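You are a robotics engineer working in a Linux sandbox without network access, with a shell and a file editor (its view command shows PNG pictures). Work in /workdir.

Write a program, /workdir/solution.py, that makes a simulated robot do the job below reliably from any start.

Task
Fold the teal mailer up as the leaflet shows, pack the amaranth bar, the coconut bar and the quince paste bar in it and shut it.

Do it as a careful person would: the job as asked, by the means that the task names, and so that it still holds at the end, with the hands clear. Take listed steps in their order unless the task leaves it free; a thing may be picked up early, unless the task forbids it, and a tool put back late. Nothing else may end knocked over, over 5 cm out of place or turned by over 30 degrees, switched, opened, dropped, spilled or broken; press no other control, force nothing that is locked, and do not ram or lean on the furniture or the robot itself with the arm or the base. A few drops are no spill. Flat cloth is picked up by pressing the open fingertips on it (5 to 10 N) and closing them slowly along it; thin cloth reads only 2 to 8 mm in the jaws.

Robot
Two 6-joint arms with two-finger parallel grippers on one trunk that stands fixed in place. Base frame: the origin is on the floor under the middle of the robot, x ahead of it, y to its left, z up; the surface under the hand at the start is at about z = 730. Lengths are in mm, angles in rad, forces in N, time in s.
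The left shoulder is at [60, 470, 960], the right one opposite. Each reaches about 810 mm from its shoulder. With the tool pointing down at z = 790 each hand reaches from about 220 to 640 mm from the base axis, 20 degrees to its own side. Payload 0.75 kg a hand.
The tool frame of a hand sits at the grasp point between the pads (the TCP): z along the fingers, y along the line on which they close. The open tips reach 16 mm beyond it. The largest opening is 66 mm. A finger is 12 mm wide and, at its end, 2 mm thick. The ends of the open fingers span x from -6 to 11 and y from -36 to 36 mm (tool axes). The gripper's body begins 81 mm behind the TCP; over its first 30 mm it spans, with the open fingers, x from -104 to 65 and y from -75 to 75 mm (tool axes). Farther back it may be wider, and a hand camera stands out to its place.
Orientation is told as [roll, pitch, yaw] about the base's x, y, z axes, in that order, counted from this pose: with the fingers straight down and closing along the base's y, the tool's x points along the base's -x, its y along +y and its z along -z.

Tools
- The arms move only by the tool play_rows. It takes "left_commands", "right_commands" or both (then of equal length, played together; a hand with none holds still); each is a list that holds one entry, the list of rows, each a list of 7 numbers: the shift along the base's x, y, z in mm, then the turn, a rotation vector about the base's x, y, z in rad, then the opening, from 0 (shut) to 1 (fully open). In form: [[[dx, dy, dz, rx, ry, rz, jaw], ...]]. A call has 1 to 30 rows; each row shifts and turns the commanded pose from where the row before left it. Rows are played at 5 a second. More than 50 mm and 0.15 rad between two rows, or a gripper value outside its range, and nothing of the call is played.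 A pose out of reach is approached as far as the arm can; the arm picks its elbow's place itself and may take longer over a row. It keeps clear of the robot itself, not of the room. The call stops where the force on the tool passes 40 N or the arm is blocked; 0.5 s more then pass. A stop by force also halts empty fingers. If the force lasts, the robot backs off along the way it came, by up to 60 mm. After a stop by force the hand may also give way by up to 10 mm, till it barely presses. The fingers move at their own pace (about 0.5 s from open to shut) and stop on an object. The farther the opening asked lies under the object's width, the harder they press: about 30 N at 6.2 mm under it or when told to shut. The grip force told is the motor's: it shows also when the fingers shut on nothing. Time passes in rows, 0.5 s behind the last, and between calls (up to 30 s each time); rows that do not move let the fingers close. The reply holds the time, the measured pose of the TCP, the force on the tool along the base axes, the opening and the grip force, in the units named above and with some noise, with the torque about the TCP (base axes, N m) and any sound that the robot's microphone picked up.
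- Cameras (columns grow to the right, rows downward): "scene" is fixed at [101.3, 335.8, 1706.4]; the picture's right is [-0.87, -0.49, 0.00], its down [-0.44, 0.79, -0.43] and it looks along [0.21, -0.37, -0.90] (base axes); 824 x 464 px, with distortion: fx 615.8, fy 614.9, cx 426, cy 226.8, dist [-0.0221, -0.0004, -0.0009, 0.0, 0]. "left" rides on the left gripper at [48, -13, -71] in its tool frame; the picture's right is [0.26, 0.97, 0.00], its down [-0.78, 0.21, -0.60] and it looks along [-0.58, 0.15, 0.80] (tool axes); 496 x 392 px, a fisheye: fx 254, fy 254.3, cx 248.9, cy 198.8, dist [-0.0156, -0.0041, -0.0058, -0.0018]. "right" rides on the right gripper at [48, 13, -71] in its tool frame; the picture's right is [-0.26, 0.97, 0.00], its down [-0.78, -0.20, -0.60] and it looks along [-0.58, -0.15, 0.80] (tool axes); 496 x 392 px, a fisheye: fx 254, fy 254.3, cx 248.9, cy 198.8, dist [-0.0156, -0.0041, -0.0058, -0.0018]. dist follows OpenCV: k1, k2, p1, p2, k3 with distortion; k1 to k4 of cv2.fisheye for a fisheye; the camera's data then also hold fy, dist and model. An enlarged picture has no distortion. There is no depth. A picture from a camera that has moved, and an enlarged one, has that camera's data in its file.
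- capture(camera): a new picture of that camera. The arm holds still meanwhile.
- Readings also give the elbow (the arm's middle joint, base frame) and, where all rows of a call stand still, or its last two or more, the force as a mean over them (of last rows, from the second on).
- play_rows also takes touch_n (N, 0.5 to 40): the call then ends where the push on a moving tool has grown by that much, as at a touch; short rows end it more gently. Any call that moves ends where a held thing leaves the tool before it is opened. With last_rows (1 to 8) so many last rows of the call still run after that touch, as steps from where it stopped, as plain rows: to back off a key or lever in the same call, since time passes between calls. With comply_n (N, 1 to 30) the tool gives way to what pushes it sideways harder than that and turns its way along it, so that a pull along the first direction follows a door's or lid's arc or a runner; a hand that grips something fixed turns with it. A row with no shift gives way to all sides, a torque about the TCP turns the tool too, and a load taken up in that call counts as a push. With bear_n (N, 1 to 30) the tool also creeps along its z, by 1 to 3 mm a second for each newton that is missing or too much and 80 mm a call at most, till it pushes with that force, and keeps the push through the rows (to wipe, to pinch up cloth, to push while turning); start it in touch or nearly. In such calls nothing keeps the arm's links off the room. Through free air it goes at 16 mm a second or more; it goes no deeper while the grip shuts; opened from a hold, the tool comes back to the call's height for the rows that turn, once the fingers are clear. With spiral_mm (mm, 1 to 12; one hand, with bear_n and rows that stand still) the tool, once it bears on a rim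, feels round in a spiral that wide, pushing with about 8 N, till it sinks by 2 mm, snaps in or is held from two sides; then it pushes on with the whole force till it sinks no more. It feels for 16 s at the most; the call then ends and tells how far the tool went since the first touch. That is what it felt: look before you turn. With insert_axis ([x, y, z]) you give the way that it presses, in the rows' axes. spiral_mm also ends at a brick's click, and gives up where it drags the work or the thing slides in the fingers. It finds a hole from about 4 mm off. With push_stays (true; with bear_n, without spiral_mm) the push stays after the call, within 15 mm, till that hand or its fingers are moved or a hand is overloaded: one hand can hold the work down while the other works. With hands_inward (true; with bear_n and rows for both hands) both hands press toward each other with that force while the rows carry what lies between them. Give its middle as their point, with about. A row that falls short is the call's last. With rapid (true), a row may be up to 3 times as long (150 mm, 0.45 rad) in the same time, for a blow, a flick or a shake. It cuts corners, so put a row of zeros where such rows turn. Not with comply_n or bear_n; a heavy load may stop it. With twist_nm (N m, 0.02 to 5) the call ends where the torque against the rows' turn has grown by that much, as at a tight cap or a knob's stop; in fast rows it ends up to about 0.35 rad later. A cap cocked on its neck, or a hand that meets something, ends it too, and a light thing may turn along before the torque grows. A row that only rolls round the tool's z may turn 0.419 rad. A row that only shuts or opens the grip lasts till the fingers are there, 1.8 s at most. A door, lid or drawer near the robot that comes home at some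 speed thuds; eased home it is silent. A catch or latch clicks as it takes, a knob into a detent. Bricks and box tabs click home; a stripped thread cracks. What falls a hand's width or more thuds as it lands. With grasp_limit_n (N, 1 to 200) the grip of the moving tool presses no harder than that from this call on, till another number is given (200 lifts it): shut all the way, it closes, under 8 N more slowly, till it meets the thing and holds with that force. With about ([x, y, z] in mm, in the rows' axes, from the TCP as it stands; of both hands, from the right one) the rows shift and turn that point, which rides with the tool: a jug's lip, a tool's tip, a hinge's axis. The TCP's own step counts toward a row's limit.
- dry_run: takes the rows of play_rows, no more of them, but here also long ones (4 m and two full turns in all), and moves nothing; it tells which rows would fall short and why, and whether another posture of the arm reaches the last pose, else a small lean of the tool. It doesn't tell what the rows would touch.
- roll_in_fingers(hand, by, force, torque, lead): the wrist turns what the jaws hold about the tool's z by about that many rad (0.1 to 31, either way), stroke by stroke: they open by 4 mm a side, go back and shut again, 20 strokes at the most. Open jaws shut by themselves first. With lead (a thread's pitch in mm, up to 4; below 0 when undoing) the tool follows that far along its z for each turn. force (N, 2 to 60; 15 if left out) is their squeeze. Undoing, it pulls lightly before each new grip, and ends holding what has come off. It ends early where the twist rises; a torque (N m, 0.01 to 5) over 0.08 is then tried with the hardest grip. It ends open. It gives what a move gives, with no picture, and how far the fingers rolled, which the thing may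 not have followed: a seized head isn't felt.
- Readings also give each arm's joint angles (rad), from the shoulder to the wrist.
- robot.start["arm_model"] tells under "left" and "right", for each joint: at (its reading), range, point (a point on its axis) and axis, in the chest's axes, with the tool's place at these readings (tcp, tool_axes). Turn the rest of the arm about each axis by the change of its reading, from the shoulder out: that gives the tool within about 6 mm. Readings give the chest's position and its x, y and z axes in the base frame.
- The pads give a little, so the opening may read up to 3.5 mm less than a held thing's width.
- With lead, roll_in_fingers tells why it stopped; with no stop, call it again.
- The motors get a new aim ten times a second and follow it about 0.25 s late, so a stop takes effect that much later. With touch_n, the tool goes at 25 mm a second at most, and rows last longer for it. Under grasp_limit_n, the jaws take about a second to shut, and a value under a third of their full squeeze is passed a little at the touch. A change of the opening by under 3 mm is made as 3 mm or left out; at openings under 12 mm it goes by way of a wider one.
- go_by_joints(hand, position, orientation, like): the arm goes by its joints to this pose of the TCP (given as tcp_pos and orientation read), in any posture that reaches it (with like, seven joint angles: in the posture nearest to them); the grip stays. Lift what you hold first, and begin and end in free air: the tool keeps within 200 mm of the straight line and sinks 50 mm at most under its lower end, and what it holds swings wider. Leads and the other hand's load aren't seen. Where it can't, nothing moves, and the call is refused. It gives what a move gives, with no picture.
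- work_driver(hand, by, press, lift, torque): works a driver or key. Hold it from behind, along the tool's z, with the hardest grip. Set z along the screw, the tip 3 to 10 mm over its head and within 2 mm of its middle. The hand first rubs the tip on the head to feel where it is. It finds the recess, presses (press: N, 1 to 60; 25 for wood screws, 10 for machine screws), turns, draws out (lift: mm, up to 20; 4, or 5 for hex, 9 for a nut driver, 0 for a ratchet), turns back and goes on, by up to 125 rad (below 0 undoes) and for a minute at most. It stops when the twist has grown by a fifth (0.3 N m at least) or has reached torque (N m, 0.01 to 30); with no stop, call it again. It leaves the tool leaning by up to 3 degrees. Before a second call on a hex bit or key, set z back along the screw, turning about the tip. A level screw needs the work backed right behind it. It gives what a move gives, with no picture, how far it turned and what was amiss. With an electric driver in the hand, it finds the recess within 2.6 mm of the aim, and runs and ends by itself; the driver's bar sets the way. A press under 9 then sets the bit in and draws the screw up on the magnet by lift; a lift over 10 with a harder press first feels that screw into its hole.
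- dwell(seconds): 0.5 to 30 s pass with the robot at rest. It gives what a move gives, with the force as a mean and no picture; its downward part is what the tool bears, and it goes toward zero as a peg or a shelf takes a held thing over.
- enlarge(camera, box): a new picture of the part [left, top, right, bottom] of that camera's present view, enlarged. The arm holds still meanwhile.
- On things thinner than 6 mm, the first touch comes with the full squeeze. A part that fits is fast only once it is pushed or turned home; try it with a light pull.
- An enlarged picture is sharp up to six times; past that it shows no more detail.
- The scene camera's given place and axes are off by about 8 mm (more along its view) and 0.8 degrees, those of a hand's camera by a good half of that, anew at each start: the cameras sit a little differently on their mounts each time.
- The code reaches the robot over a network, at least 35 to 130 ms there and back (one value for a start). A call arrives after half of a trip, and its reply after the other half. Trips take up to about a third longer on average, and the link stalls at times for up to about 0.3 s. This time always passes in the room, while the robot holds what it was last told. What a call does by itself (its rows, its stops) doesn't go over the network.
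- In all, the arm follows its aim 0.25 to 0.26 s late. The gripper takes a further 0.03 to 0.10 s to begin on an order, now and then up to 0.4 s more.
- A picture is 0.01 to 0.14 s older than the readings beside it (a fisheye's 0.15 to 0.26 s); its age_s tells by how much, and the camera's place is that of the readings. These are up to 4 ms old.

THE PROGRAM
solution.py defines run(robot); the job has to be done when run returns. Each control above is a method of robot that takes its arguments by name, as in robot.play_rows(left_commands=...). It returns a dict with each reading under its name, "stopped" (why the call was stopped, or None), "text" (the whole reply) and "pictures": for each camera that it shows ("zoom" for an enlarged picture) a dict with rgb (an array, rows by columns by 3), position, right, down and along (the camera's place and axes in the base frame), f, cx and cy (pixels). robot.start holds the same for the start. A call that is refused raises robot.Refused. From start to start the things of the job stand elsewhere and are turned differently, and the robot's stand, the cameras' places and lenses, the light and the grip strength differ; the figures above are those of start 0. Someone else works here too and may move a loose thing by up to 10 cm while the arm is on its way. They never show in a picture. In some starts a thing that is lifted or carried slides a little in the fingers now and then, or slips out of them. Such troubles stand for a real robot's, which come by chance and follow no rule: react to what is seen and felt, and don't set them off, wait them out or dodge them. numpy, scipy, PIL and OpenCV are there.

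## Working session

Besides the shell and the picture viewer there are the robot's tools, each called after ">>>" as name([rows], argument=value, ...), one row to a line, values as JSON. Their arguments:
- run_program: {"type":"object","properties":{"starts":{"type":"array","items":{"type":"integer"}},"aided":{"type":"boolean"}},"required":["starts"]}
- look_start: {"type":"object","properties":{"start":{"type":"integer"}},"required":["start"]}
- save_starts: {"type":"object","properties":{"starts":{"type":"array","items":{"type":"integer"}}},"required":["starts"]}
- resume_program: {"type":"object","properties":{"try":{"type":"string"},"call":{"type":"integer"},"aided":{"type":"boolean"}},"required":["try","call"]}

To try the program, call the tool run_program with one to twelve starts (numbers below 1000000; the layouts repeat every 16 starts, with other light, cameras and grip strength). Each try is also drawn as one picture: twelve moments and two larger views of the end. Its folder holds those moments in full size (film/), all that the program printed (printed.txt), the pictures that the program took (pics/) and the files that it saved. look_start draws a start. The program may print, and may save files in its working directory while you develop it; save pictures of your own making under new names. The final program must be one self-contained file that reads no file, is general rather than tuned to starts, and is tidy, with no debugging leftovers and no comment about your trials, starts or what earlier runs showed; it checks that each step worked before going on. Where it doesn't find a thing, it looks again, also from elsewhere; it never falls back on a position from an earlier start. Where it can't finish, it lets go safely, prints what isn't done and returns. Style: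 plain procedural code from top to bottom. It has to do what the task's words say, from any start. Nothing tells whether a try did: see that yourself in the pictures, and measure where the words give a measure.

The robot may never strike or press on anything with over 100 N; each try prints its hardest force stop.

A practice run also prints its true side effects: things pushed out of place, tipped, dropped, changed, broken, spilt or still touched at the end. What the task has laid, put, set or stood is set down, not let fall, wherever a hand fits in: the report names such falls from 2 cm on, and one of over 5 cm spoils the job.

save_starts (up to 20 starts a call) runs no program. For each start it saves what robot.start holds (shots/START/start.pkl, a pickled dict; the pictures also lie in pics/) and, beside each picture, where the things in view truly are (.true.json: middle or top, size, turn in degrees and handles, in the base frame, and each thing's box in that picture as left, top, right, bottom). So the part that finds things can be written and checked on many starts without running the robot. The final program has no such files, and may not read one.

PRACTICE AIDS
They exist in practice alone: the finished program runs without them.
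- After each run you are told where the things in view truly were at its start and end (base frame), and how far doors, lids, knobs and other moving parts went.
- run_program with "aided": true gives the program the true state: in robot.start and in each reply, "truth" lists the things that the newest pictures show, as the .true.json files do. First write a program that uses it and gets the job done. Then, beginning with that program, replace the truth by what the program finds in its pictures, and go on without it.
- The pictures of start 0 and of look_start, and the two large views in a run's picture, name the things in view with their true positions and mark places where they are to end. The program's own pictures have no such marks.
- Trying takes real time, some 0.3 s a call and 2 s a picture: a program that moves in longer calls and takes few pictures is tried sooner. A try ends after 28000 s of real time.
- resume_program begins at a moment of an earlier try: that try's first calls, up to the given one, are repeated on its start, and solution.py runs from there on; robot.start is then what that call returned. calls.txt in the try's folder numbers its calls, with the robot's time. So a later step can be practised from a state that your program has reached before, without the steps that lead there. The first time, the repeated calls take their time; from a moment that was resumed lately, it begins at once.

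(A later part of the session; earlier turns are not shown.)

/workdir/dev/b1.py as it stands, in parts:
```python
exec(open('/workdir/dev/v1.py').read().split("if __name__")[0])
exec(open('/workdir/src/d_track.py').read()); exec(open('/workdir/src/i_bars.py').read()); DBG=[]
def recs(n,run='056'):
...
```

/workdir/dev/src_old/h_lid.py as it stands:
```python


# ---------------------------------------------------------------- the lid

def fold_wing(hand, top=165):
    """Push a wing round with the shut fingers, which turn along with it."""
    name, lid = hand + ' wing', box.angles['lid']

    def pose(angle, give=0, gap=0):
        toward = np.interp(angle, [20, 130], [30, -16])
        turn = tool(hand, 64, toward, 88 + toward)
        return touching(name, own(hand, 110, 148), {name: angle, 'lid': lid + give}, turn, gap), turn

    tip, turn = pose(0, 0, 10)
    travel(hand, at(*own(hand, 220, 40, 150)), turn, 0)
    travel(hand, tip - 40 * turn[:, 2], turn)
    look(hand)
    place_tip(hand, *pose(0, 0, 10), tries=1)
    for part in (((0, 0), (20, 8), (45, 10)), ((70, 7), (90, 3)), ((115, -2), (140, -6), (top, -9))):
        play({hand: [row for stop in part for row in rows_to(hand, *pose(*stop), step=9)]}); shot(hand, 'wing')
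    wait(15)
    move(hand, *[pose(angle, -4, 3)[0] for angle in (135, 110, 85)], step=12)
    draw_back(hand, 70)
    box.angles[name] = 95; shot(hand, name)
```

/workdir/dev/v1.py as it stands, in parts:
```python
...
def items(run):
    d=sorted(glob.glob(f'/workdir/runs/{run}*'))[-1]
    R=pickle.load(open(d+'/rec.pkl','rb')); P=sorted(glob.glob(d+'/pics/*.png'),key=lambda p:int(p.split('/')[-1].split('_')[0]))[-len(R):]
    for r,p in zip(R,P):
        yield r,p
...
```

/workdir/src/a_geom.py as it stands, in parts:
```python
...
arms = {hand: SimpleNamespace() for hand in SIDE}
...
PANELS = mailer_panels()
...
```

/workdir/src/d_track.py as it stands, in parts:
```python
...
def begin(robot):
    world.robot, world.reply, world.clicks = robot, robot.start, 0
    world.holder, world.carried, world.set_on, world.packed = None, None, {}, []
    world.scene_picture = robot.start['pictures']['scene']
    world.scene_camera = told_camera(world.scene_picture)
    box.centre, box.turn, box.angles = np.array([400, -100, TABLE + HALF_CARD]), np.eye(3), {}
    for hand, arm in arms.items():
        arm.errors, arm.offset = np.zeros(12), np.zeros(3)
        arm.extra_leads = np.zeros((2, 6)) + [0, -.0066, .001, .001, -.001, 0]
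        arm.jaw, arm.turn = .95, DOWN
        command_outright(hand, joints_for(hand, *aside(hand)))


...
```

```bash
cd /workdir; cat src/g_sides.py src/h_lid.py src/k_main.py
```

```text
# ---------------------------------------------------------------- holding the mailer by its front wall

def stand_by(hand):
    travel(hand, at(*own(hand, 200, -35, 160)), tool(hand, 30, 0, 135))


def let_go_front():
    if world.holder:
        hand, world.holder = world.holder, None
        move(hand, push=np.zeros(3))
        set_jaw(hand, .4)
        draw_back(hand, 110)
        stand_by(hand)


def grip_front(hand):
    """Take the front wall between the fingers, near this hand's end of it."""
    turn, spot = tool(hand, 37, 0, 180, (2, -90)), own(hand, 31, -97.5)
    travel(hand, at(*own(hand, 120, -70, 150)), turn, .5)
    travel(hand, on_panel('front', spot) - 50 * turn[:, 2], turn)
    look(hand)
    place_tip(hand, on_panel('front', spot), tries=1)
    world.holder = hand
    set_jaw(hand, 0, grasp_limit_n=30)
    if not 1 < world.reply[hand + '_width'] < 5:
        raise Amiss('the fingers have missed the front wall')


def hold_front(hand, place):
    """Hold the mailer down by its front wall, and first slide it to this place unless it lies there."""
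    if world.holder != hand:
        let_go_front()
        grip_front(hand)
    if not lies_at(place, 12, 4):
        shift, angle = off_place(place)
        grip, turn = tip_pose(hand, arms[hand].joints)[0] - box.centre, about_z(angle)
        move(hand, push=np.zeros(3))
        move(hand, box.centre + shift + turn @ grip, turn=turn @ arms[hand].turn, step=8)
        box.centre, box.turn = box.centre + shift, turn @ box.turn
    if not arms[hand].push.any():
        move(hand, push=-12 * UP)
        look(hand)


# ---------------------------------------------------------------- the ears

def fold_ear(hand, end):
    """Push an ear round with the shut fingers, far enough for it to stay square."""
    name, top = f'{hand} {end} ear', 155
    hold_front(OTHER[hand], EAR_PLACE)
    turn = tool(hand, 45, -27, -54) if end == 'back' else tool(hand, 43, -10, -50)

    def place(angle, gap=0):
        height = 51.5 + np.interp(angle, [30, 110], [12, 34])
        return touching(name, own(hand, 118, height if end == 'back' else -height), {name: angle}, turn, gap)

    travel(hand, place(0, 8) - 70 * turn[:, 2], turn, 0)
    look(hand)
    place_tip(hand, place(0, 8), tries=1)
    move(hand, *map(place, np.linspace(0, top, 8)), step=9)
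    shot(hand, 'bent')  #D
    wait(15)
    move(hand, *[place(angle, 3) for angle in (130, 105, 80)], step=12)
    draw_back(hand, 70)
    box.angles[name] = 90
    if end == 'back':
        measure(hand, 'back', 60, 95, 3)
    if measure(hand, name, 0, 130, 5) < 65:
        raise Amiss(f'the {name} does not stay folded')


def straighten_back(hand):
    """Bring the back wall upright again by a push on the lid."""
    hold_front(OTHER[hand], EAR_PLACE)
    turn = tool(hand, 48, 0, 0, (4, 90))

    def against(angle, gap=0):
        return touching('lid', own(hand, 38, 195), {'back': angle}, turn, gap)

    travel(hand, at(*own(hand, 170, 70, 190)), turn, 0)
    travel(hand, against(60, 6) - 45 * turn[:, 2], turn)
    place_tip(hand, against(60, 6), tries=1)
    move(hand, *map(against, (70, 80, 91)), step=9)
    move(hand, against(78, 3), step=12)
    draw_back(hand, 60)
    box.angles['back'] = 85
    measure(hand, 'back', 60, 100, 3)
    travel(hand, at(*own(hand, 190, 30, 190)), turn)


# ---------------------------------------------------------------- the side walls

def rolled(hand, outer, roll):
    return {hand + ' outer': outer, hand + ' top': .35 * roll, hand + ' inner': .65 * roll}


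def latched(hand):
    return {hand + ' outer': 90, hand + ' top': 81, hand + ' inner': 98}


def raise_side(hand):
    """Prise the side's free edge off the table, get behind it and crease the side wall."""
    hold_front(OTHER[hand], SIDE_PLACES[hand])
    inner, edge = hand + ' inner', own(hand, 205.6, -27, -HALF_CARD)
    travel(hand, at(*own(hand, 200, -27, 70)), tool(hand, 10, 0, 90), .6)
    look(hand)
    prise(hand, [hand + ' top', inner], inner, edge, 56, 9)
    box.angles[inner], arms[hand].turn = 12, tool(hand, 18, 0, 88, (3, -90))
    move(hand, beside(hand, inner, edge, 15, 14), step=14)
    poses = [(0, 12), (11, 23), (22, 32), (34, 32), (45, 32), (60, 32), (75, 34), (90, 35), (90, 45), (90, 56)]
    swing(hand, inner, edge, [rolled(hand, *pose) for pose in poses], 15, 1.5, 12)
    shot(hand, 'up')  #D
    wait(3)
    swing(hand, inner, edge - 3 * UP, [rolled(hand, *pose) for pose in ((90, 45), (70, 35), (45, 30))], 12, 0, 16)
    lift(hand, 40)
    box.angles.update(rolled(hand, 50, 30))
    look(hand, [rolled(hand, outer, roll) for outer in range(0, 71, 5) for roll in (5, 20, 35)])
    if box.angles[hand + ' outer'] < 25:
        raise Amiss(f'the {hand} side has not come up')


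def roll_side(hand):
    """Stand the side wall up, roll its inner wall over the ears and press it home till the tab clicks."""
    hold_front(OTHER[hand], SIDE_PLACES[hand])
    inner, side, y, clicks = hand + ' inner', SIDE[hand], -18, world.clicks

    def leading(outer, roll, gap=0):
        turn = tool(hand, 20, 0, 90, (np.interp(outer, [50, 86], [2, 10]), -90))
        end = touching(inner, own(hand, 172, y), rolled(hand, outer, roll), turn, gap, (side,))
        return end - side * turn[:, 1] * 14, turn, 28 / OPENING

    def astride(x, z, width, lean):
        turn = tool(hand, lean, 0, 90, (10, -90))
        return at(*own(hand, x, y, z)) - side * turn[:, 1] * width / 2, turn, width / OPENING

    tip, turn, jaw = leading(35, 25, 12)
    travel(hand, tip + box.turn @ own(hand, 22, 0, 60), turn, jaw)
    look(hand)
    place_tip(hand, *leading(35, 25, 12), tries=1)
    play({hand: [row for pose in ((50, 30), (70, 35), (86, 42)) for row in rows_to(hand, *leading(*pose), step=9)]},
         grasp_limit_n=14)
    shot(hand, 'landed')  #D
    for *pose, push in ((71, 72, 28, 20, 5), (70, 61, 28, 20, 9), (70, 49, 24, 14, 9), (69, 38, 21, 6, 7),
                        (63, 30, 26, 3, 4), (56, 13, 30, 0, 2)):
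        play({hand: rows_to(hand, *astride(*pose), push=-push * UP, step=4)})
        shot(hand, 'plunge')  #D
    try:
        play({hand: rows_to(hand, at(*own(hand, 77, y - 4, 16)), jaw=.2, push=np.zeros(3), step=2) + rows_to(hand) * 2},
             grasp_limit_n=30)
    except Amiss:                               # snapping in, the inner wall leaves the fingers, which ends the call
        resync(hand)
        resync(OTHER[hand])
        move(OTHER[hand], push=-12 * UP)
    shot(hand, 'snapped')  #D
    move(hand, at(*own(hand, 80, y - 2, 18)), step=3)
    for grip, outward, down in ((14, 0, 22), (14, 8, 27), (20, 12, 27)):
        if world.clicks == clicks:
            set_jaw(hand, 0, grasp_limit_n=grip)
            move(hand, push=box.turn @ own(hand, outward, 0, -down))
            wait(1)
            shot(hand, 'pinch', [hand + ' top'])  #D
    move(hand, push=np.zeros(3))
    set_jaw(hand, .4)
    box.angles.update(latched(hand))
    anchor(hand)
    move(hand, at(*own(hand, 80, -32, 75)), at(*own(hand, 110, -45, 120)), step=14)
    look(hand, [latched(hand)] + [rolled(hand, outer, roll) for outer in range(40, 81, 8) for roll in (40, 70, 100, 130)])
    if box.angles[hand + ' outer'] < 84:
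        raise Amiss(f'the {hand} wall has sprung open')
    if world.clicks == clicks:
        press_wall(hand, 22)
        shot(hand, 'pressed', [hand + ' top'])  #D
        move(hand, push=np.zeros(3))
        draw_back(hand, 80)
    stand_by(hand)


def press_wall(hand, force):
    """Press the shut fingertips on the top of this hand's side wall."""
    turn = tool(hand, 40, 0, -90)
    travel(hand, at(*own(hand, 175, -20, 130)), turn, 0)
    travel(hand, at(*own(hand, 125, 10, 110)), turn)
    look(hand)
    place_tip(hand, at(*own(hand, 81, 10, 68)))
    touch_down(hand, at(*own(hand, 80, 10, 61)), force)


# ---------------------------------------------------------------- the lid

def fold_wing(hand):
    """Push a wing round with the shut fingers, which turn along with it."""
    hold_front(OTHER[hand], LID_PLACE)
    name = hand + ' wing'

    def pose(angle, give=0, gap=0):
        toward = np.interp(angle, [20, 130], [30, -16])
        turn = tool(hand, 64, toward, 88 + toward)
        return touching(name, own(hand, 110, 148), {name: angle, 'lid': box.angles['lid'] + give}, turn, gap), turn

    tip, turn = pose(0, 0, 10)
    travel(hand, at(*own(hand, 220, 40, 150)), turn, 0)
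    travel(hand, tip - 40 * turn[:, 2], turn)
    measure(hand, 'lid', -8, 24, 3)
    place_tip(hand, *pose(0, 0, 10), tries=1)
    stops = ((0, 0), (20, 8), (45, 10), (70, 7), (90, 3), (115, -2), (140, -6), (158, -8))
    play({hand: [row for stop in stops for row in rows_to(hand, *pose(*stop), step=9)]})
    shot(hand, 'bent')  #D
    wait(15)
    move(hand, *[pose(angle, -4, 3)[0] for angle in (135, 110, 85)], step=12)
    draw_back(hand, 70)
    box.angles[name] = 95
    if measure(hand, name, 0, 130, 5) < 85:
        raise Amiss(f'the {name} does not stay folded')
    stand_by(hand)


def open_lid():
    """Bend the lid back by a wing's edge, so that a hand fits into the box."""
    hold_front(RIGHT, LID_PLACE)
    turn = tool(LEFT, 64, 0, 88)

    def against(lid, gap=0):
        return on_panel('left wing', own(LEFT, 131 + gap, 168), {'lid': lid}) + 20 * turn[:, 2]

    travel(LEFT, against(box.angles['lid'], 12) - 90 * turn[:, 2], turn, 0)
    first = measure(LEFT, 'lid', -50, 20, 3)
    place_tip(LEFT, against(first, 12), tries=1)
    move(LEFT, *map(against, np.linspace(first, LID_BACK, 9)), step=9)
    shot(LEFT, 'bent')  #D
    wait(5)
    move(LEFT, *[against(lid, 5) for lid in np.linspace(LID_BACK, -30, 4)], step=12)
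    draw_back(LEFT, 90)
    box.angles['lid'] = -45
    if measure(LEFT, 'lid', -70, 20, 3) > -36:
        raise Amiss('the lid does not stay open')
    stand_by(LEFT)
    hold_front(RIGHT, PACK_PLACE)
    let_go_front()
    stand_aside(RIGHT)


def shut_lid():
    """Tip the lid forward, then lead it down between the open fingers, which bend the tuck flap in behind the front wall."""
    if not lies_at(PACK_PLACE, 16, 6):
        hold_front(RIGHT, PACK_PLACE)
        let_go_front()
    press_wall(LEFT, 10)
    turn = tool(RIGHT, 64, 15, -75)

    def against(lid, gap=0):
        return touching('lid', (48, 185, 0), {'lid': lid}, turn, gap)

    def astride(lid, tuck, wider=0):
        angles = {'lid': lid, 'tuck': tuck}
        back, front = (on_panel(name, (10, y, -HALF_CARD), angles) for name, y in (('lid', 176), ('tuck', 235)))
        span = (back - front) @ box.turn
        width = np.linalg.norm(span) + wider
        return (back - unit(back - front) * width / 2,
                tool(RIGHT, np.interp(lid, [30, 70], [28, 6]), 0, 0, (np.degrees(np.arctan2(span[2], span[1])), -90)), width / OPENING)

    if box.angles['lid'] < 15:
        first = box.angles['lid'] - 10
        travel(RIGHT, against(first, 8) - 110 * turn[:, 2], turn, 0)
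        look(RIGHT)
        place_tip(RIGHT, against(first, 8), tries=1)
        move(RIGHT, *map(against, np.linspace(first, 58, 8)), step=10)
        shot(RIGHT, 'tipped')  #D
        move(RIGHT, *[against(lid, 4) for lid in (40, 20)], step=12)
        draw_back(RIGHT, 80)
        box.angles['lid'] = 24
        measure(RIGHT, 'lid', -10, 45, 3)
    tip, turn, jaw = astride(box.angles['lid'], box.angles['tuck'], 8)
    travel(RIGHT, at(130, 10, 200), turn, jaw)
    travel(RIGHT, tip - 50 * turn[:, 2], turn)
    look(RIGHT)
    place_tip(RIGHT, *astride(box.angles['lid'], box.angles['tuck'], 8), tries=1)
    for stop in ((40, 105), (50, 116), (58, 117), (66, 117), (70, 108, 10), (78, 100, 18), (90, 90, 14)):
        play({RIGHT: rows_to(RIGHT, *astride(*stop), step=5)})
        shot(RIGHT, f'lid {stop}')  #D
    move(RIGHT, push=-8 * UP)
    shot(RIGHT, 'down')  #D
    checkpoint('shut')  #D
    wait(30)
    move(RIGHT, push=np.zeros(3))
    lift(RIGHT, 28, 6)
    draw_back(RIGHT, 70)
    box.angles.update(lid=90, tuck=90)
    if measure(RIGHT, 'lid', 30, 94, 3) < 83:
        raise Amiss('the lid does not stay shut')
    move(LEFT, push=np.zeros(3))
    draw_back(LEFT, 90)
    stand_aside()


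# ---------------------------------------------------------------- the job

STEPS = [('find the mailer', survey),
         ('make room on the table', clear_work_zone),
         ('crease the tuck flap', crease_tuck),
         ('lift the lid off the table', lift_back),
         ('raise the front', raise_front),
         ('raise the back', raise_back),
         ('fold the right back ear', fold_ear, RIGHT, 'back'),
         ('fold the right front ear', fold_ear, RIGHT, 'front'),
         ('fold the left back ear', fold_ear, LEFT, 'back'),
         ('fold the left front ear', fold_ear, LEFT, 'front'),
         ('set the back upright', straighten_back, LEFT),
         ('raise the left side', raise_side, LEFT),
         ('roll the left side over', roll_side, LEFT),
         ('raise the right side', raise_side, RIGHT),
         ('roll the right side over', roll_side, RIGHT),
         ('fold the right wing', fold_wing, RIGHT),
         ('fold the left wing', fold_wing, LEFT),
         ('open the lid wide', open_lid),
         ('pack the first bar', pack_bar),
         ('pack the second bar', pack_bar),
         ('pack the third bar', pack_bar),
         ('shut the lid', shut_lid)]


def clear_hands():
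    """Let go of everything, a bar where it was taken, and bring both hands out of the way."""
    for hand in SIDE:
        resync(hand)
    if world.carried and holds_bar():
        tip, turn = world.taken_at
        move(LEFT, np.array([*tip_pose(LEFT)[0][:2], table_height() + 78]))
        move(LEFT, np.array([*tip[:2], table_height() + 78]), turn=turn, step=16)
        set_down(tip)
    world.set_on.pop(world.carried, None)
    if world.holder:
        set_jaw(world.holder, .4)
    world.holder = world.carried = None
    for hand in SIDE:
        if tip_pose(hand)[0][2] < table_height() + 150:
            draw_back(hand, 100)
        if np.linalg.norm(in_box(tip_pose(hand)[0])[:2]) < 200:
            stand_by(hand)
    stand_aside()


def attempt(goal, step, *details):
    """Do a step; if something is amiss, clear the hands, find the mailer anew and try again."""
    for _ in range(4):
        try:
            step(*details)
            return True
        except (Amiss, world.robot.Refused) as trouble:
            print(f'{goal}: {trouble}')
            amiss(goal, trouble)  #D
            clear_hands()
            find_again(130, 30)
    return False


def run(robot):
    begin(robot)
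    done = 0
    try:
        while done < len(STEPS) and attempt(*STEPS[done]):
            done += 1
    except (Amiss, robot.Refused) as trouble:
        print(trouble)
    if done < len(STEPS):
        print('Not done:', '; '.join(goal for goal, *_ in STEPS[done:]))
```

```bash
cd /workdir; cat src/i_bars.py src/j_pack.py; cat dev/harness.py dev/g1.py dev/mk.sh dev/lg.sh
```

```text
# ---------------------------------------------------------------- finding the bars

BAR_HEIGHT = 16.
OUTLOOKS = [(440, 130, 0, 90), (440, 220, 0, 90), (520, 150, 25, 130), (320, 170, 0, 130), (450, 30, 22, 120), (300, 40, 0, 150)]
BARS = {'amaranth bar': SimpleNamespace(size=np.array([90., 36]), hue=.9),
        'coconut bar': SimpleNamespace(size=np.array([90., 32]), hue=-.45),
        'quince paste bar': SimpleNamespace(size=np.array([80., 36]), hue=.35)}


def level_of(name):
    """How many bars lie under this one."""
    return 1 + level_of(world.set_on[name]) if name in world.set_on else 0


def footprint(size, yaw):
    """A rectangle's share of each cell, on a small grid round its middle."""
    cells = (np.stack(np.indices((41, 41)), -1) - 20) * GRID_STEP @ about_z(yaw)[:2, :2]
    return np.clip((np.divide(size, 2) - np.abs(cells)) / GRID_STEP + .5, 0, 1).prod(2).astype(np.float32)


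def summed(image, pattern):
    return cv2.filter2D(image.astype(np.float32), -1, pattern, borderType=cv2.BORDER_CONSTANT)


def fit_bar(picture, camera, size, pose, level):
    """Refine the x, y and yaw of a bar that lies on `level` others; gives them and the share of its outline that fits."""
    steps = np.linspace(-.42, .42, 12)
    rim = np.array([(u, v, 0, 0, np.sign(v), 0) for v in (-.5, .5) for u in steps]
                   + [(u, v, 0, np.sign(u), 0, 0) for u in (-.5, .5) for v in steps[1:-1:2] + .04]) * [*size, 1, 1, 1, 1]

    def outline(x):
        points, out = rim[:, :3] @ about_z(x[2]).T + [x[0], x[1], table_height()], rim[:, 3:] @ about_z(x[2]).T
        points[:, 2] += (level + 1) * BAR_HEIGHT * (((camera[0] - points) * out).sum(1) < 0)
        pixels = project(picture, points, camera)
        tangent = project(picture, points + np.cross(UP, out), camera) - pixels
        return pixels, np.column_stack([-tangent[:, 1], tangent[:, 0]]) / np.linalg.norm(tangent, axis=1)[:, None]

    def misses(x):
        return ((outline(x)[0] - targets) * outward).sum(1)[found] / scale

    distance = np.linalg.norm([pose[0], pose[1], table_height()] - camera[0])
    scale, start = picture['f'] / distance, np.array(pose)
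    for reach in (9 + 5 * level, 5, 2.5):
        pixels, outward = outline(pose)
        ways = find_edges(picture['warm'], pixels, outward, np.full(len(rim), max(reach * scale, 2.5)))
        targets = pixels + outward * np.nan_to_num(ways)[:, None]
        found = ~np.isnan(ways) & (sample(picture['free'], (targets + 2 * outward)[None])[0] > distance)
        pose = least_squares(lambda x: np.r_[misses(x), (x - start) / [10, 10, .2]], pose, loss='cauchy', x_scale=[1, 1, .02]).x
    return pose, (np.abs(misses(pose)) < 1.3 + 1 / scale).sum() / len(rim)


def laid_out(image, picture, camera, height):
    return from_above(np.where(picture['free'] < 9999, np.nan, image).astype(np.float32), picture, camera, height)


def bare_table(picture, camera):
    """Per cell: 1 where the picture shows the bare table or the mailer, 0 where something else, nan where nothing."""
    channels = np.array(picture['channels'])
    bright = np.log(channels.mean(0) + 30)
    even = cv2.morphologyEx(bright, cv2.MORPH_GRADIENT, np.ones((3, 3))) < .13
    grey = np.ptp(channels, axis=0) < .14 * (channels.max(0) + 25)
    return laid_out((even & grey) | (picture['teal'][1] > .2), picture, camera, table_height())


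def bars_in(picture, camera):
    """The bars that lie on the table in a picture: for each its x, y and yaw, and a mark (about 1.2 for a clear view)."""
    _, green, blue = picture['channels']
    amount, warm, yellow = (np.nan_to_num(laid_out(image, picture, camera, table_height() + .7 * BAR_HEIGHT))
                            for image in (*picture['warm'], green - blue))
    cluttered = np.nan_to_num(1 - bare_table(picture, camera), nan=.4)
    yaws, scores, found = np.radians(np.arange(0, 180, 10)), [], {}
    for yaw in yaws:
        rim = footprint((86, 35), yaw) - footprint((62, 19), yaw)
        ring = footprint((112, 57), yaw) - footprint((96, 43), yaw)
        around = footprint((135, 85), yaw) - footprint((115, 65), yaw)
        scores.append(summed(warm.clip(0, .4), rim / rim.sum() - ring / ring.sum()) - .2 * summed(cluttered, around / around.sum()))
    best = np.max(scores, 0) * (np.linalg.norm(GRID - camera[0][:2], axis=2) < 380)
    for cell in map(tuple, np.argwhere((best > .08) & (best == cv2.dilate(best, np.ones((13, 13), np.uint8))))):
        yaw = yaws[np.argmax([score[cell] for score in scores])]
        ends = footprint((80, 22), yaw) - footprint((56, 22), yaw)
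        hue = summed(yellow, ends)[cell] / max(summed(amount, ends)[cell], 1)
        name = min(BARS, key=lambda name: abs(BARS[name].hue - hue))
        pose, share = fit_bar(picture, camera, BARS[name].size, np.array([*GRID[cell], yaw]), level_of(name))
        if share + best[cell] > found.get(name, (0, .8))[1]:
            found[name] = pose, share + best[cell]
    return found


def find_bars():
    """Look over the table till all bars that lie open are seen; gives their poses and the cells of bare table."""
    names, found, maps = [name for name in BARS if name not in [*world.packed, *world.set_on.values()]], {}, []
    for x, y, lean, side in OUTLOOKS:
        travel(LEFT, np.array([x, y, 990. - lean]), leaning(lean, side, side), 1)
        picture, camera = hand_view(LEFT)
        maps.append(bare_table(picture, camera))
        for name, (pose, mark) in bars_in(picture, camera).items():
            if name in names and mark > found.get(name, (0, 0))[1]:
                found[name] = pose, mark
        if len(maps) > 1 and all(found.get(name, (0, 0))[1] > 1 for name in names):
            break
    for name in names:
        if name not in found:
            raise Amiss(f'the {name} is not to be seen')
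    return {name: pose for name, (pose, _) in found.items()}, table_top(maps)


def table_top(maps):
    """The largest bare patch in these maps, with what lies on it."""
    bare = np.nansum(maps, 0) > .6 * np.isfinite(maps).sum(0)
    bare = cv2.morphologyEx(bare.astype(np.uint8), cv2.MORPH_OPEN, np.ones((7, 7), np.uint8))
    labels = cv2.connectedComponents(cv2.morphologyEx(bare, cv2.MORPH_CLOSE, np.ones((3, 3), np.uint8)))[1]
    return labels == np.bincount(labels[labels > 0], minlength=1).argmax()


# ---------------------------------------------------------------- moving the bars

OPEN_BOX = {'front': 86, 'back': 90, 'lid': -42, 'tuck': 85, 'left wing': 95, 'right wing': 95,
            **latched(LEFT), **latched(RIGHT), **{name: 90 for name in PANELS if 'ear' in name}}
OPEN_BOX_POINTS = edge_points(OPEN_BOX)[0][::5] @ about_z(FACING).T + [*PACK_PLACE[:2], TABLE]
LEVEL_LEANS = (22, 32, 40)                      # how far the hand may lean to set a bar on the floor, on one bar, on two
HAND_ROOM = [((-32, -62, -90), (32, 62, 0)), ((-36, -92, -200), (36, 92, -62)), ((-128, -45, -200), (78, 45, -60))]
GRIP_HEIGHT = 4.5                               # of the fingertips over a bar's underside


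def cells_under(polygons):
    cells = np.zeros(GRID.shape[:2], np.uint8)
    for polygon in polygons:
        cv2.fillPoly(cells, [np.round((polygon - GRID[0, 0])[:, ::-1] / GRID_STEP).astype(np.int32)], 1)
    return cells > 0


def rectangle(pose, size):
    return pose[:2] + np.array([(-.5, -.5), (.5, -.5), (.5, .5), (-.5, .5)]) * size @ about_z(pose[2])[:2, :2].T


def work_zone():
    """The cells that the blank will cover on its way, and the fingers beside its left edge."""
    stations = [(*box.centre[:2], FACING - off_place(TUCK_PLACE)[1]), TUCK_PLACE, FRONT_PLACE, EAR_PLACE]
    poses = np.vstack([np.linspace(start, end, 16) for start, end in zip(stations, stations[1:])])
    return cells_under([pose[:2] + panel.outline @ about_z(pose[2])[:2, :2].T for pose in poses for panel in PANELS.values()]
                       + [rectangle(SIDE_PLACES[LEFT] + (-35, 222, 0), (40, 40))])


def bar_turn(pose, lean, side_lean=0):
    """The hand across a bar, leant along it and beside it towards the shoulder."""
    home = np.degrees(np.arctan2(*(shoulder(LEFT)[:2] - pose[:2])[::-1]))
    along, across = (home + (np.degrees(pose[2]) + turn - home + 90) % 180 - 90 for turn in (0, 90))
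    return tilt(side_lean, across) @ leaning(lean, along, along)


def grip_point(place, turn, level):
    """Where the fingertips are when they hold a bar whose middle is over this place."""
    foot = np.array([*place[:2], table_height() + level * BAR_HEIGHT + GRIP_HEIGHT])
    return foot + turn[:, 2] * [4, 4, 0] - toe(turn, .55) * UP / 2


def can_take(pose, turn, obstacles, level=0):
    tip = grip_point(pose, turn, level)
    near = (obstacles - tip) @ turn + TIP
    return (in_easy_reach(LEFT, tip, turn) and in_easy_reach(LEFT, tip - 90 * turn[:, 2], turn)
            and not any(((near > low) & (near < high)).all(1).any() for low, high in HAND_ROOM))


def packing_lean(pose):
    """The least lean at which a bar can be taken beside the open box and set down in it."""
    return next((lean for lean in range(14, 41, 2) if can_take(pose, bar_turn(pose, lean), OPEN_BOX_POINTS)), 99)


def free_places(name, bars, table, zone, limit):
    """Goals outside the zone from which a bar can be packed with no more than this lean, the snuggest first."""
    size, places = BARS[name].size, []
    barred = (zone | ~(table | cells_under([rectangle(bars[name], size + 24)])) | (GRID[..., 0] < PLATFORM)
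              | cells_under([rectangle(bars[other], BARS[other].size + (8, 30)) for other in bars if other != name]))
    for yaw in np.radians(np.arange(0, 180, 15)):
        snug, free = summed(barred, footprint(size + 50, yaw)), summed(barred, footprint(size + 26, yaw)) < 1
        places += [(snug[cell], *GRID[cell], yaw) for cell in zip(*np.nonzero(free))
                   if np.linalg.norm(GRID[cell] - shoulder(LEFT)[:2]) < 670]
    for _, *pose in sorted(places, reverse=True)[:600]:
        if packing_lean(np.array(pose)) <= limit:
            yield np.array(pose), None


def carrying_turns(name, pose, goal, level):
    """The least leant turns with which the hand can take a bar and set it down at the goal, or None."""
    obstacles = edge_points(box.angles)[0][::5] @ box.turn.T + box.centre
    spin = about_z(heading(bar_turn(goal, 0)) - heading(bar_turn(pose, 0)))
    for side_lean in (0, 7, 14):
        for lean in range(0, 41, 8):
            turn = bar_turn(pose, lean, side_lean)
            if can_take(pose, turn, obstacles, level_of(name)) and can_take(goal, spin @ turn, obstacles, level):
                return turn, spin @ turn
    return None


def sight_bar(name, pose, turn):
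    """Look at a bar from where the hand will come down on it; gives its exact pose."""
    travel(LEFT, grip_point(pose, turn, level_of(name)) - 90 * turn[:, 2], turn, 1)
    arms[LEFT].offset = np.zeros(3)
    seen, mark = bars_in(*hand_view(LEFT)).get(name, (pose, 0))
    seen[2] = pose[2] + (seen[2] - pose[2] + np.pi / 2) % np.pi - np.pi / 2
    saw_bar(name, seen, mark)  #D
    if not mark or np.linalg.norm(seen[:2] - pose[:2]) > 22 or abs(seen[2] - pose[2]) > .3:
        raise Amiss(f'the {name} is no longer where it was seen')
    return seen


def take_bar(name, pose, turn):
    seen, width = sight_bar(name, pose, turn), BARS[name].size[1]
    turn = about_z(seen[2] - pose[2]) @ turn
    tip = grip_point(seen, turn, level_of(name))
    place_tip(LEFT, tip - 30 * turn[:, 2], turn, (width + 20) / OPENING, tries=1)
    place_tip(LEFT, tip)
    set_jaw(LEFT, 0, grasp_limit_n=4)
    bar_shot(name, 'gripped')  #D
    world.carried, world.taken_at = name, (tip, turn)
    check_load()


def holds_bar():
    return abs(world.reply['left_width'] - BARS[world.carried].size[1]) < 6


def check_load():
    if not holds_bar():
        raise Amiss(f'the {world.carried} is not in the fingers')


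def set_down(tip):
    """Lower the carried bar till it stands, open the fingers a little and leave."""
    place_tip(LEFT, tip + 7 * UP, tries=1, step=10)
    check_load()
    touch_down(LEFT, tip + UP, .5)
    bar_shot(world.carried, 'down')  #D
    set_jaw(LEFT, (world.reply['left_width'] + 9) / OPENING)
    name, world.carried = world.carried, None
    draw_back(LEFT, 90, 12)
    bar_shot(name, 'left')  #D


def move_bar(name, bars, goals):
    """Carry a bar to the first goal that can be reached: a pose, and the bar that lies there or None."""
    for goal, under in goals:
        level = level_of(under) + 1 if under else 0
        turns = carrying_turns(name, bars[name], goal, level)
        if turns:
            break
    else:
        raise Amiss(f'there is no handy place for the {name}')
    if under:
        goal = sight_bar(under, goal, turns[1])
    take_bar(name, bars[name], turns[0])
    tip, height = grip_point(goal, turns[1], level), 16 + BAR_HEIGHT * (1 + max(map(level_of, BARS)))
    lift(LEFT, height, 12)
    move(LEFT, tip + (height - level * BAR_HEIGHT) * UP, turn=turns[1], step=16)
    set_down(tip)
    world.set_on.pop(name, None)
    if under:
        world.set_on[name] = under


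def clear_work_zone():
    """Set the bars that are in the blank's way aside: on the table where there is room, else on another bar."""
    zone = work_zone()
    for _ in range(2 * len(BARS)):
        bars, table = find_bars()
        in_way = [name for name in bars if (zone & cells_under([rectangle(bars[name], BARS[name].size + 10)])).any()]
        if not in_way:
            return stand_aside(LEFT)
        name = max(in_way, key=lambda name: bars[name][0])
        move_bar(name, bars, chain(free_places(name, bars, table, zone, LEVEL_LEANS[0]),
                                   [(bars[other], other) for other in bars if other not in in_way],
                                   free_places(name, bars, table, zone, LEVEL_LEANS[-1])))
    raise Amiss('bars are still in the way')


def take_next_bar(limit):
    """Take the bar that lies handiest; if it needs more lean than this, first bring it nearer."""
    for _ in range(3):
        bars, table = find_bars()
        name = min(bars, key=lambda name: packing_lean(bars[name]))
        lean = packing_lean(bars[name])
        if lean <= limit:
            take_bar(name, bars[name], bar_turn(bars[name], lean))
            return lean
        zone = cells_under([rectangle(np.append(box.centre[:2], 0), (420, 260))])
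        move_bar(name, bars, free_places(name, bars, table, zone, LEVEL_LEANS[0]))
    raise Amiss('no bar lies handy')


def pack_bar():
    """Set one more bar in the middle of the box, on those that are there."""
    level = len(world.packed)
    turn = tool(LEFT, take_next_bar(LEVEL_LEANS[level]), 0, 0)
    name = world.carried
    anchor(LEFT)
    tip = tip_pose(LEFT)[0]
    move(LEFT, np.array([*(tip - 40 * arms[LEFT].turn[:, 2])[:2], table_height() + 78]), step=14)
    move(LEFT, at(-150, -22, 78), turn=turn, step=16)
    check_load()
    move(LEFT, at(-20, -22, 78), step=16)
    look(LEFT)
    turn = tool(LEFT, np.degrees(np.arccos(-turn[2, 2])), 0, 0)
    tip = grip_point(at(0, -2, 0), turn, level) + 2 * HALF_CARD * UP
    place_tip(LEFT, tip - (box.centre[2] + 66 - tip[2]) * turn[:, 2] / -turn[2, 2] * [.4, .4, 1], turn, tries=1)
    set_down(tip)
    world.set_on.pop(name, None)
    world.packed.append(name)
    move(LEFT, at(-150, -22, 120), step=25)

# ---- dev harness
import builtins, pickle, traceback, copy
np.set_printoptions(precision=1, suppress=True, linewidth=220)
_log = open('log.txt', 'w'); TRUTH = {}; REC = []; LEADLOG = []
def note(*a): builtins.print(*a, file=_log, flush=True)
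SHORT = {'back wall': 'back', 'front wall': 'front', 'lid': 'lid', 'tuck flap': 'tuck'}
for _h in SIDE:
    for _c, _d in (('outer wall', 'outer'), ('wall top', 'top'), ('inner wall', 'inner'), ('front ear', 'front ear'), ('back ear', 'back ear'), ('lid wing', 'wing')): SHORT[_h + ' ' + _c] = _h + ' ' + _d
def true_angles(): return {SHORT[k[12:]]: t['now'] for k, t in TRUTH.items() if 'now' in t and k[12:] in SHORT}
class Spy:
    def __init__(s, r, n=0):
        s.r, s.n, s.start, s.Refused = r, n, r.start, r.Refused; s.keep(r.start)
    def keep(s, r):
        for t in r.get('truth') or []: TRUTH[t['name']] = t
    def __getattr__(s, k):
        def f(**kw):
            s.n += 1; r = getattr(s.r, k)(**kw); s.keep(r)
            if k in ('capture', 'enlarge'):
                cam = kw['camera']
                try: pose = world.scene_camera if cam == 'scene' else hand_camera(cam)
                except Exception: pose = None
                REC.append(dict(n=s.n, kind=k, cam=cam, pose=pose, box=copy.deepcopy(vars(box)), truth=copy.deepcopy(TRUTH), fresh=[t['name'] for t in r.get('truth') or []], tips={h: tip_pose(h) for h in SIDE}, jaws={h: arms[h].jaw for h in SIDE}))
            else:
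                for l in r['text'].split('\n'):
                    if not l.startswith(('left', 'right', 'chest', 'clock', 'stops so')) and l.strip(): note('  TEXT', s.n, l[:200])
            return r
        return f
def short(a): return ' '.join(f"{''.join(w[0] for w in k.split()[:-1]).upper()}{k.split()[-1]}={v:.0f}" for k, v in a.items() if abs(v) > 1.5)
def brief(a): return ' '.join(f"{''.join(w[0] for w in k.split()[:-1]).upper()}{k.split()[-1]}={v:.0f}" for k, v in a.items())
def where():
    m = TRUTH.get('teal mailer'); return f"({m['centre'][0]:.0f},{m['centre'][1]:.0f},{m['yaw']:.0f},t{m['tilt']})" if m else ''
def changed(keys=()):
    a, told = true_angles(), vars(world).setdefault('told', {}); c = {k: v for k, v in a.items() if abs(v - told.get(k, 0)) > 1.5 or k in keys}; told.update(c); return brief(c)
def stamp(): return f'[{world.robot.n} t={world.reply["clock"]:.0f}]'
def tell(tag=''): note(stamp(), tag, f'est ({box.centre[0]:.0f},{box.centre[1]:.0f},{np.degrees(heading(box.turn)):.0f})', where(), changed())
def looked(hand, fitting, share, moved, angles):
    a = true_angles(); note(stamp(), ' look', hand[0], fitting, round(share, 2), np.round(moved).astype(int), where(), changed(), '| err', brief({k: angles.get(k, 0) - v for k, v in a.items() if abs(angles.get(k, 0) - v) > 5}))
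SHOTS = True
def shot(hand, tag, keys=()):
    if SHOTS: time.sleep(.2); world.robot.capture(camera=hand)
    note(stamp(), ' ', tag, changed(keys), where(), 'tip', np.round(in_box(tip_pose(hand)[0])).astype(int), 'miss', np.round((tip_pose(hand)[0] - tip_pose(hand, arms[hand].joints)[0]) @ box.turn).astype(int), 'F', np.round(np.array(world.reply[hand + '_ft_force']) @ box.turn).astype(int), 'w', world.reply[hand + '_width'])
def bar_true(name):
    t = TRUTH.get(name); return f"true {[round(v) for v in t['centre']]} {t['yaw']:.0f} t{t['tilt']}" if t else ''
def saw_bar(name, seen, mark): note(stamp(), ' saw', name[:3], np.round(seen[:2]), round(np.degrees(seen[2])), round(mark, 2), bar_true(name))
def bar_shot(name, tag):
    if SHOTS: time.sleep(.2); world.robot.capture(camera=LEFT)
    note(stamp(), ' ', name[:3], tag, bar_true(name), 'tip', np.round(tip_pose(LEFT)[0]), 'w', world.reply['left_width'], 'g', world.reply['left_gripper_force'], where(), changed())
class Halt(Exception): pass
MAXAMISS = 99
def amiss(goal, trouble):
    note(stamp(), 'AMISS', goal, '|', str(trouble)[:150], '| at', [f.name for f in traceback.extract_tb(trouble.__traceback__)][1:4]); world.amisses = vars(world).get('amisses', 0) + 1
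    if world.amisses > MAXAMISS: raise Halt()
def checkpoint(name):
    w = {k: v for k, v in vars(world).items() if k not in ('robot', 'reply', 'amisses')}
    pickle.dump(dict(world=w, box=vars(box), arms={h: vars(a) for h, a in arms.items()}, n=world.robot.n, truth=TRUTH), open(name + '.pkl', 'wb')); note('CHECKPOINT', name, 'after call', world.robot.n, 'clock', world.reply['clock'])
def resume(robot, path):
    d = pickle.load(open('/workdir/runs/' + path + '.pkl', 'rb')); TRUTH.update(d['truth'])
    vars(world).update(d['world']); vars(box).update(d['box'])
    for h in arms: vars(arms[h]).update(d['arms'][h])
    world.robot, world.reply = robot, robot.start; robot.n = d['n']
def steps(first=0, last=99):
    for i, step in list(enumerate(STEPS))[first:last + 1]:
        note('STEP', i, step[0])
        if not attempt(*step): return note('FAILED', i)
        checkpoint(f's{i + 1}')
    note('END', stamp(), where(), short(true_angles()))
def run(robot):
    try: body(Spy(robot))
    except Halt: note('HALTED')
    except Exception: note(traceback.format_exc())
    finally: pickle.dump(REC, open('rec.pkl', 'wb'))
import os
START = int(os.getcwd().split('start')[-1].split('_')[0])
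def cheat():
    m = TRUTH['teal mailer']; box.centre = np.array([*m['centre'][:2], box.centre[2]]); box.turn = about_z(np.radians(m['yaw'])); box.angles = {k: v for k, v in true_angles().items() if abs(v) > 1.5}
TUCK_TOP, TUCK_WANTED, LID_BACK = 150, 82, -88
MAXAMISS = 2
def body(robot):
    begin(robot); steps()
cd /workdir; cat src/[a-y]_*.py dev/harness.py dev/$1.py > solution.py; python3 -m py_compile solution.py
# usage: lg.sh RUN [start] [grep pattern]
r=${1:-$(ls /workdir/runs | tail -1 | cut -c1-3)}
for d in $(ls -d /workdir/runs/${r}_start${2:-*}); do echo "## $(basename $d)"; grep -v "^CHECK" $d/log.txt | grep -E "${3:-.}" | sed 's/  */ /g; s/\[ /[/g; s/ | err $//' | cut -c1-200; done; date
```

```bash
cd /workdir; python3 - <<'E'
import re
p='src/d_track.py'; s=open(p).read()
s=s.replace("np.eye(3), {}\n    for hand, arm in arms.items():","np.eye(3), dict.fromkeys(PANELS, 0)\n    for hand, arm in arms.items():")
open(p,'w').write(s)
E
grep -n "dict.fromkeys" src/*.py; cat dev/dry.py
```

```text
src/d_track.py:181:    box.centre, box.turn, box.angles = np.array([400, -100, TABLE + HALF_CARD]), np.eye(3), dict.fromkeys(PANELS, 0)
# offline walk through solution.py: reach, joint ranges and clearances (panels as in box.angles)
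import os,sys,io,re
os.makedirs('/tmp/dry_start15',exist_ok=True); os.chdir('/tmp/dry_start15')
exec(open('/workdir/solution.py').read())
_s=open('/workdir/dev/pl.py').read(); _g={'np':np,'SIDE':SIDE}
exec(_s[_s.index('def boxes'):_s.index('def _pp')],_g); exec(_s[_s.index('def hand_pts'):_s.index('def tcp')],_g)
_s=open('/workdir/dev/pl2.py').read(); _g.update(PANELS=PANELS,inside=inside,panel_frames=panel_frames); exec(_s[_s.index('def _pp():'):_s.index('def T(')],_g)
ROWS=[]; _row=row_to
def row_to(hand,joints,jaw,push):
    ROWS.append((hand,joints,jaw)); return _row(hand,joints,jaw,push)
def read_joints(h): return arms[h].joints
def read_pose(h): return forward(h,arms[h].joints)
def learn_leads(h): pass
def resync(h): pass
def play(rows,**o):
    P,L=_g['cloud'](box.angles); P=P@box.turn.T+box.centre
    for h in rows:
        R=[r for r in ROWS if r[0]==h]; b=f=(99,''); hh=fl=pl=99
        for _,q,jaw in R:
            tip,T=tip_pose(h,q); p=tip-T@TIP; Q=(P-p)@T; d=_g['body_d'](h,Q)-1.5; i,j=np.unravel_index(d.argmin(),d.shape)
            b=min(b,(round(d.min()),_g['BN'][j]+'/'+_g['NAMES'][L[i]])); d=np.minimum(_g['fing_d'](Q,jaw*66,1),_g['fing_d'](Q,jaw*66,-1))-1.5
            f=min(f,(round(d.min()),_g['NAMES'][L[d.argmin()]])); H=_g['hand_pts'](h,jaw*66)@T.T+p; fl=min(fl,round(H[:-48,2].min()-730)); pl=min(pl,round(np.maximum(H[:,0]-182,H[:,2]-836).min()))
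            o2=OTHER[h]; t2,T2=tip_pose(o2,arms[o2].joints); Q=(H-(t2-T2@TIP))@T2; w=arms[o2].jaw*66
            hh=min(hh,round(min(_g['body_d'](o2,Q).min(),_g['fing_d'](Q,w,1).min(),_g['fing_d'](Q,w,-1).min())))
        if not R: continue
        q=np.array([r[1] for r in R]); S=traceback.extract_stack(); who=f'L{S[1].lineno} '+'>'.join(fr.name for fr in S[2:-1] if fr.name not in('travel_both','<listcomp>'))
        OUT.setdefault((CUR,h,who),[]).append((b,f,hh,fl,pl,q[:,4].min(),q[:,1].max(),np.abs(q[:,[3,5]]).max()))
    ROWS.clear(); return True
def look(*a,**k): return True
def wait(s): pass
def note(*a): pass
def sb(*a): pass
def bar_shot(*a): pass
def checkpoint(n): pass
def shot(h,tag,keys=None):
    if tag=='plunge': box.angles.update({h+' outer':90,h+' top':90,h+' inner':70})
def set_jaw(h,j,**k):
    arms[h].jaw=j
    if h==LEFT and world.holder!=h and j==0: world.reply['left_width']=34; arms[h].jaw=.52
    elif j==0: world.reply[h+'_width']=2.5
def slide_to(p,spots): box.centre=np.array([*p,731.5]); box.turn=about_z(FACING)
def survey(): pass
def clear_work_zone(): pass
BARPOSE={'amaranth bar':np.array([480,130,1.5]),'coconut bar':np.array([440,200,0.]),'quince paste bar':np.array([610,130,2.4])}
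def find_bars():
    travel(LEFT, np.array([440, 220, 990.]), leaning(0, 0, 90), 1); return {k:v for k,v in BARPOSE.items() if k not in world.packed},None
def sight_bar(name,pose,turn): travel(LEFT, grip_point(pose, turn, level_of(name)) - 90 * turn[:, 2], turn, 1); return pose
def command_outright(h,q): arms[h].joints=arms[h].aim=q; arms[h].command=forward(h,q); anchor(h)
class Fake: start={'clock':0,'text':'','stopped':None,'left_width':9,'right_width':9,'pictures':{'scene':dict(right=[1,0,0],down=[0,1,0],along=[0,0,1],position=[0,0,0])}}; Refused=Exception; capture=lambda *a,**k:0
P0={k:globals()[k] for k in ('TUCK_PLACE','FRONT_PLACE','LID_PLACE','PACK_PLACE')}
OUT={}; _print=builtins.print
def lies_at(p,near,sq): return np.linalg.norm(p[:2]+OFF[:2]-box.centre[:2])<1
def off_place(p): return np.append(p[:2]+OFF[:2]-box.centre[:2],0),p[2]+np.radians(OFF[2])-heading(box.turn)
def slide_to(p,spots): box.centre=np.array([*p[:2]+OFF[:2],731.5]); box.turn=about_z(p[2]+np.radians(OFF[2]))
for OFF in map(np.array,[(0,0,0)]+([] if '-1' in sys.argv else [(10,-8,4),(10,8,-4),(-10,8,4),(-10,-8,-4)])):
    begin(Fake())
    for i,(goal,step,*a) in list(enumerate(STEPS))[2:]:
        CUR=(i,goal); ROWS.clear()
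        try: step(*a)
        except Amiss as e:
            _print('!!',i,goal,OFF,e,[f.name+':'+str(f.lineno) for f in traceback.extract_tb(e.__traceback__)][1:3]); break
only=[int(x) for x in sys.argv[1:] if x.isdigit()]
for (cur,h,who),v in sorted(OUT.items(),key=lambda kv:kv[0][0]):
    b,f=min(x[0] for x in v),min(x[1] for x in v); hh,fl,pl,q5=(min(x[k] for x in v) for k in (2,3,4,5)); q2,q46=(max(x[k] for x in v) for k in (6,7))
    bad=b[0]<8 or hh<12 or pl<8 or fl<20 or q5<.25 or q46>2.75 or (f[0]<5 and any(w in who for w in('travel','lift','stand','draw')))
    if cur[0] in only or (bad and not only): _print(cur[0],h[0],who,'body',b,'fing',f,'hand',hh,'low',fl,'plat',pl,'q2 %.2f q5 %.2f q46 %.1f'%(q2,q5,q46))
```

```bash
cd /workdir; sh dev/mk.sh g1; python3 dev/dry.py 2>&1 | cut -c1-200 | head -40
```

```text
4 r L1128 crease_flap>prise>toe_to_edge>place_tip>move body (87, 'cube/right front ear') fing (8, 'front') hand 65 low 83 plat 1 q2 0.57 q5 0.43 q46 0.4
4 r L1128 crease_flap>prise>toe_to_edge>touch_down body (79, 'cube/right front ear') fing (6, 'front') hand 65 low 75 plat 0 q2 0.59 q5 0.41 q46 0.4
4 r L1128 crease_flap>prise>toe_to_edge body (77, 'cube/right front ear') fing (-2, 'front') hand 59 low 75 plat 0 q2 0.60 q5 0.41 q46 0.4
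4 r L1128 crease_flap>toe_to_edge>place_tip>move body (87, 'cube/right front ear') fing (8, 'front') hand 67 low 83 plat 1 q2 0.57 q5 0.43 q46 0.4
4 r L1128 crease_flap>toe_to_edge>touch_down body (79, 'cube/right front ear') fing (6, 'front') hand 65 low 75 plat 0 q2 0.59 q5 0.41 q46 0.4
4 r L1128 crease_flap>toe_to_edge body (77, 'cube/right front ear') fing (-2, 'front') hand 59 low 75 plat 0 q2 0.60 q5 0.41 q46 0.4
6 r L1219 move body (5, 'rail/right wing') fing (-5, 'right back ear') hand 81 low 35 plat 60 q2 0.66 q5 0.30 q46 2.6
7 r L1218 place_tip>move body (41, 'rail/right inner') fing (6, 'right front ear') hand 99 low 36 plat 6 q2 0.51 q5 0.55 q46 2.4
8 l L1219 move body (5, 'rail/left wing') fing (-5, 'left back ear') hand 81 low 35 plat 60 q2 0.76 q5 0.10 q46 2.8
8 l L1222 move body (11, 'housing/left wing') fing (12, 'left wing') hand 87 low 55 plat 62 q2 0.70 q5 0.11 q46 2.8
8 l L1223 draw_back>move body (47, 'housing/left wing') fing (36, 'left back ear') hand 99 low 67 plat 63 q2 0.59 q5 0.20 q46 2.7
9 l L1218 place_tip>move body (41, 'rail/left inner') fing (6, 'left front ear') hand 99 low 36 plat 6 q2 0.60 q5 0.38 q46 2.5
11 l L1268 move body (61, 'rail/left wing') fing (4, 'left inner') hand 99 low 70 plat 6 q2 0.56 q5 0.32 q46 2.8
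11 l L1270 swing body (15, 'cube/tuck') fing (-2, 'left inner') hand 40 low 70 plat 6 q2 0.74 q5 0.33 q46 2.8
12 l L1296 travel body (84, 'rail/tuck') fing (19, 'left inner') hand 99 low 99 plat 84 q2 0.39 q5 0.54 q46 2.8
12 l L1298 place_tip>move body (41, 'rail/left inner') fing (39, 'left inner') hand 99 low 96 plat 24 q2 0.50 q5 0.39 q46 2.9
12 l L1299  body (30, 'rail/tuck') fing (-6, 'left inner') hand 89 low 99 plat 29 q2 0.57 q5 0.41 q46 2.8
12 l L1334 stand_by>travel body (91, 'rail/left wing') fing (37, 'left wing') hand 99 low 99 plat 81 q2 0.45 q5 0.52 q46 2.8
13 r L1268 move body (61, 'rail/right wing') fing (4, 'right inner') hand 99 low 70 plat 7 q2 0.53 q5 0.30 q46 2.9
13 r L1270 swing body (15, 'cube/tuck') fing (-2, 'right inner') hand 40 low 70 plat 8 q2 0.68 q5 0.30 q46 2.9
14 r L1296 travel body (84, 'rail/tuck') fing (21, 'right inner') hand 99 low 99 plat 84 q2 0.35 q5 0.53 q46 2.9
14 r L1298 place_tip>move body (41, 'rail/right inner') fing (39, 'right inner') hand 99 low 96 plat 24 q2 0.47 q5 0.38 q46 2.9
14 r L1299  body (30, 'rail/tuck') fing (-6, 'right inner') hand 89 low 99 plat 29 q2 0.52 q5 0.40 q46 2.9
15 r L1365  body (4, 'cube/right wing') fing (-5, 'right wing') hand 99 low 62 plat 49 q2 1.04 q5 0.56 q46 2.7
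16 r L1351 hold_front>grip_front>place_tip>move body (2, 'rail/right wing') fing (8, 'right top') hand 99 low 65 plat 41 q2 0.64 q5 0.31 q46 1.7
16 r L1351 hold_front>move body (2, 'rail/right wing') fing (-1, 'front') hand 99 low 65 plat 43 q2 0.64 q5 0.31 q46 1.7
16 l L1365  body (4, 'cube/left wing') fing (-4, 'left wing') hand 99 low 62 plat 49 q2 0.94 q5 0.71 q46 2.5
17 l L1391 draw_back>move body (74, 'rail/lid') fing (-3, 'left wing') hand 99 low 99 plat 88 q2 0.54 q5 0.88 q46 2.5
21 r L1444 lift>move body (16, 'rail/tuck') fing (-11, 'tuck') hand 44 low 93 plat 24 q2 0.63 q5 0.57 q46 0.9
21 r L1445 draw_back>move body (52, 'rail/tuck') fing (-7, 'tuck') hand 71 low 99 plat 28 q2 0.54 q5 0.63 q46 0.8
```

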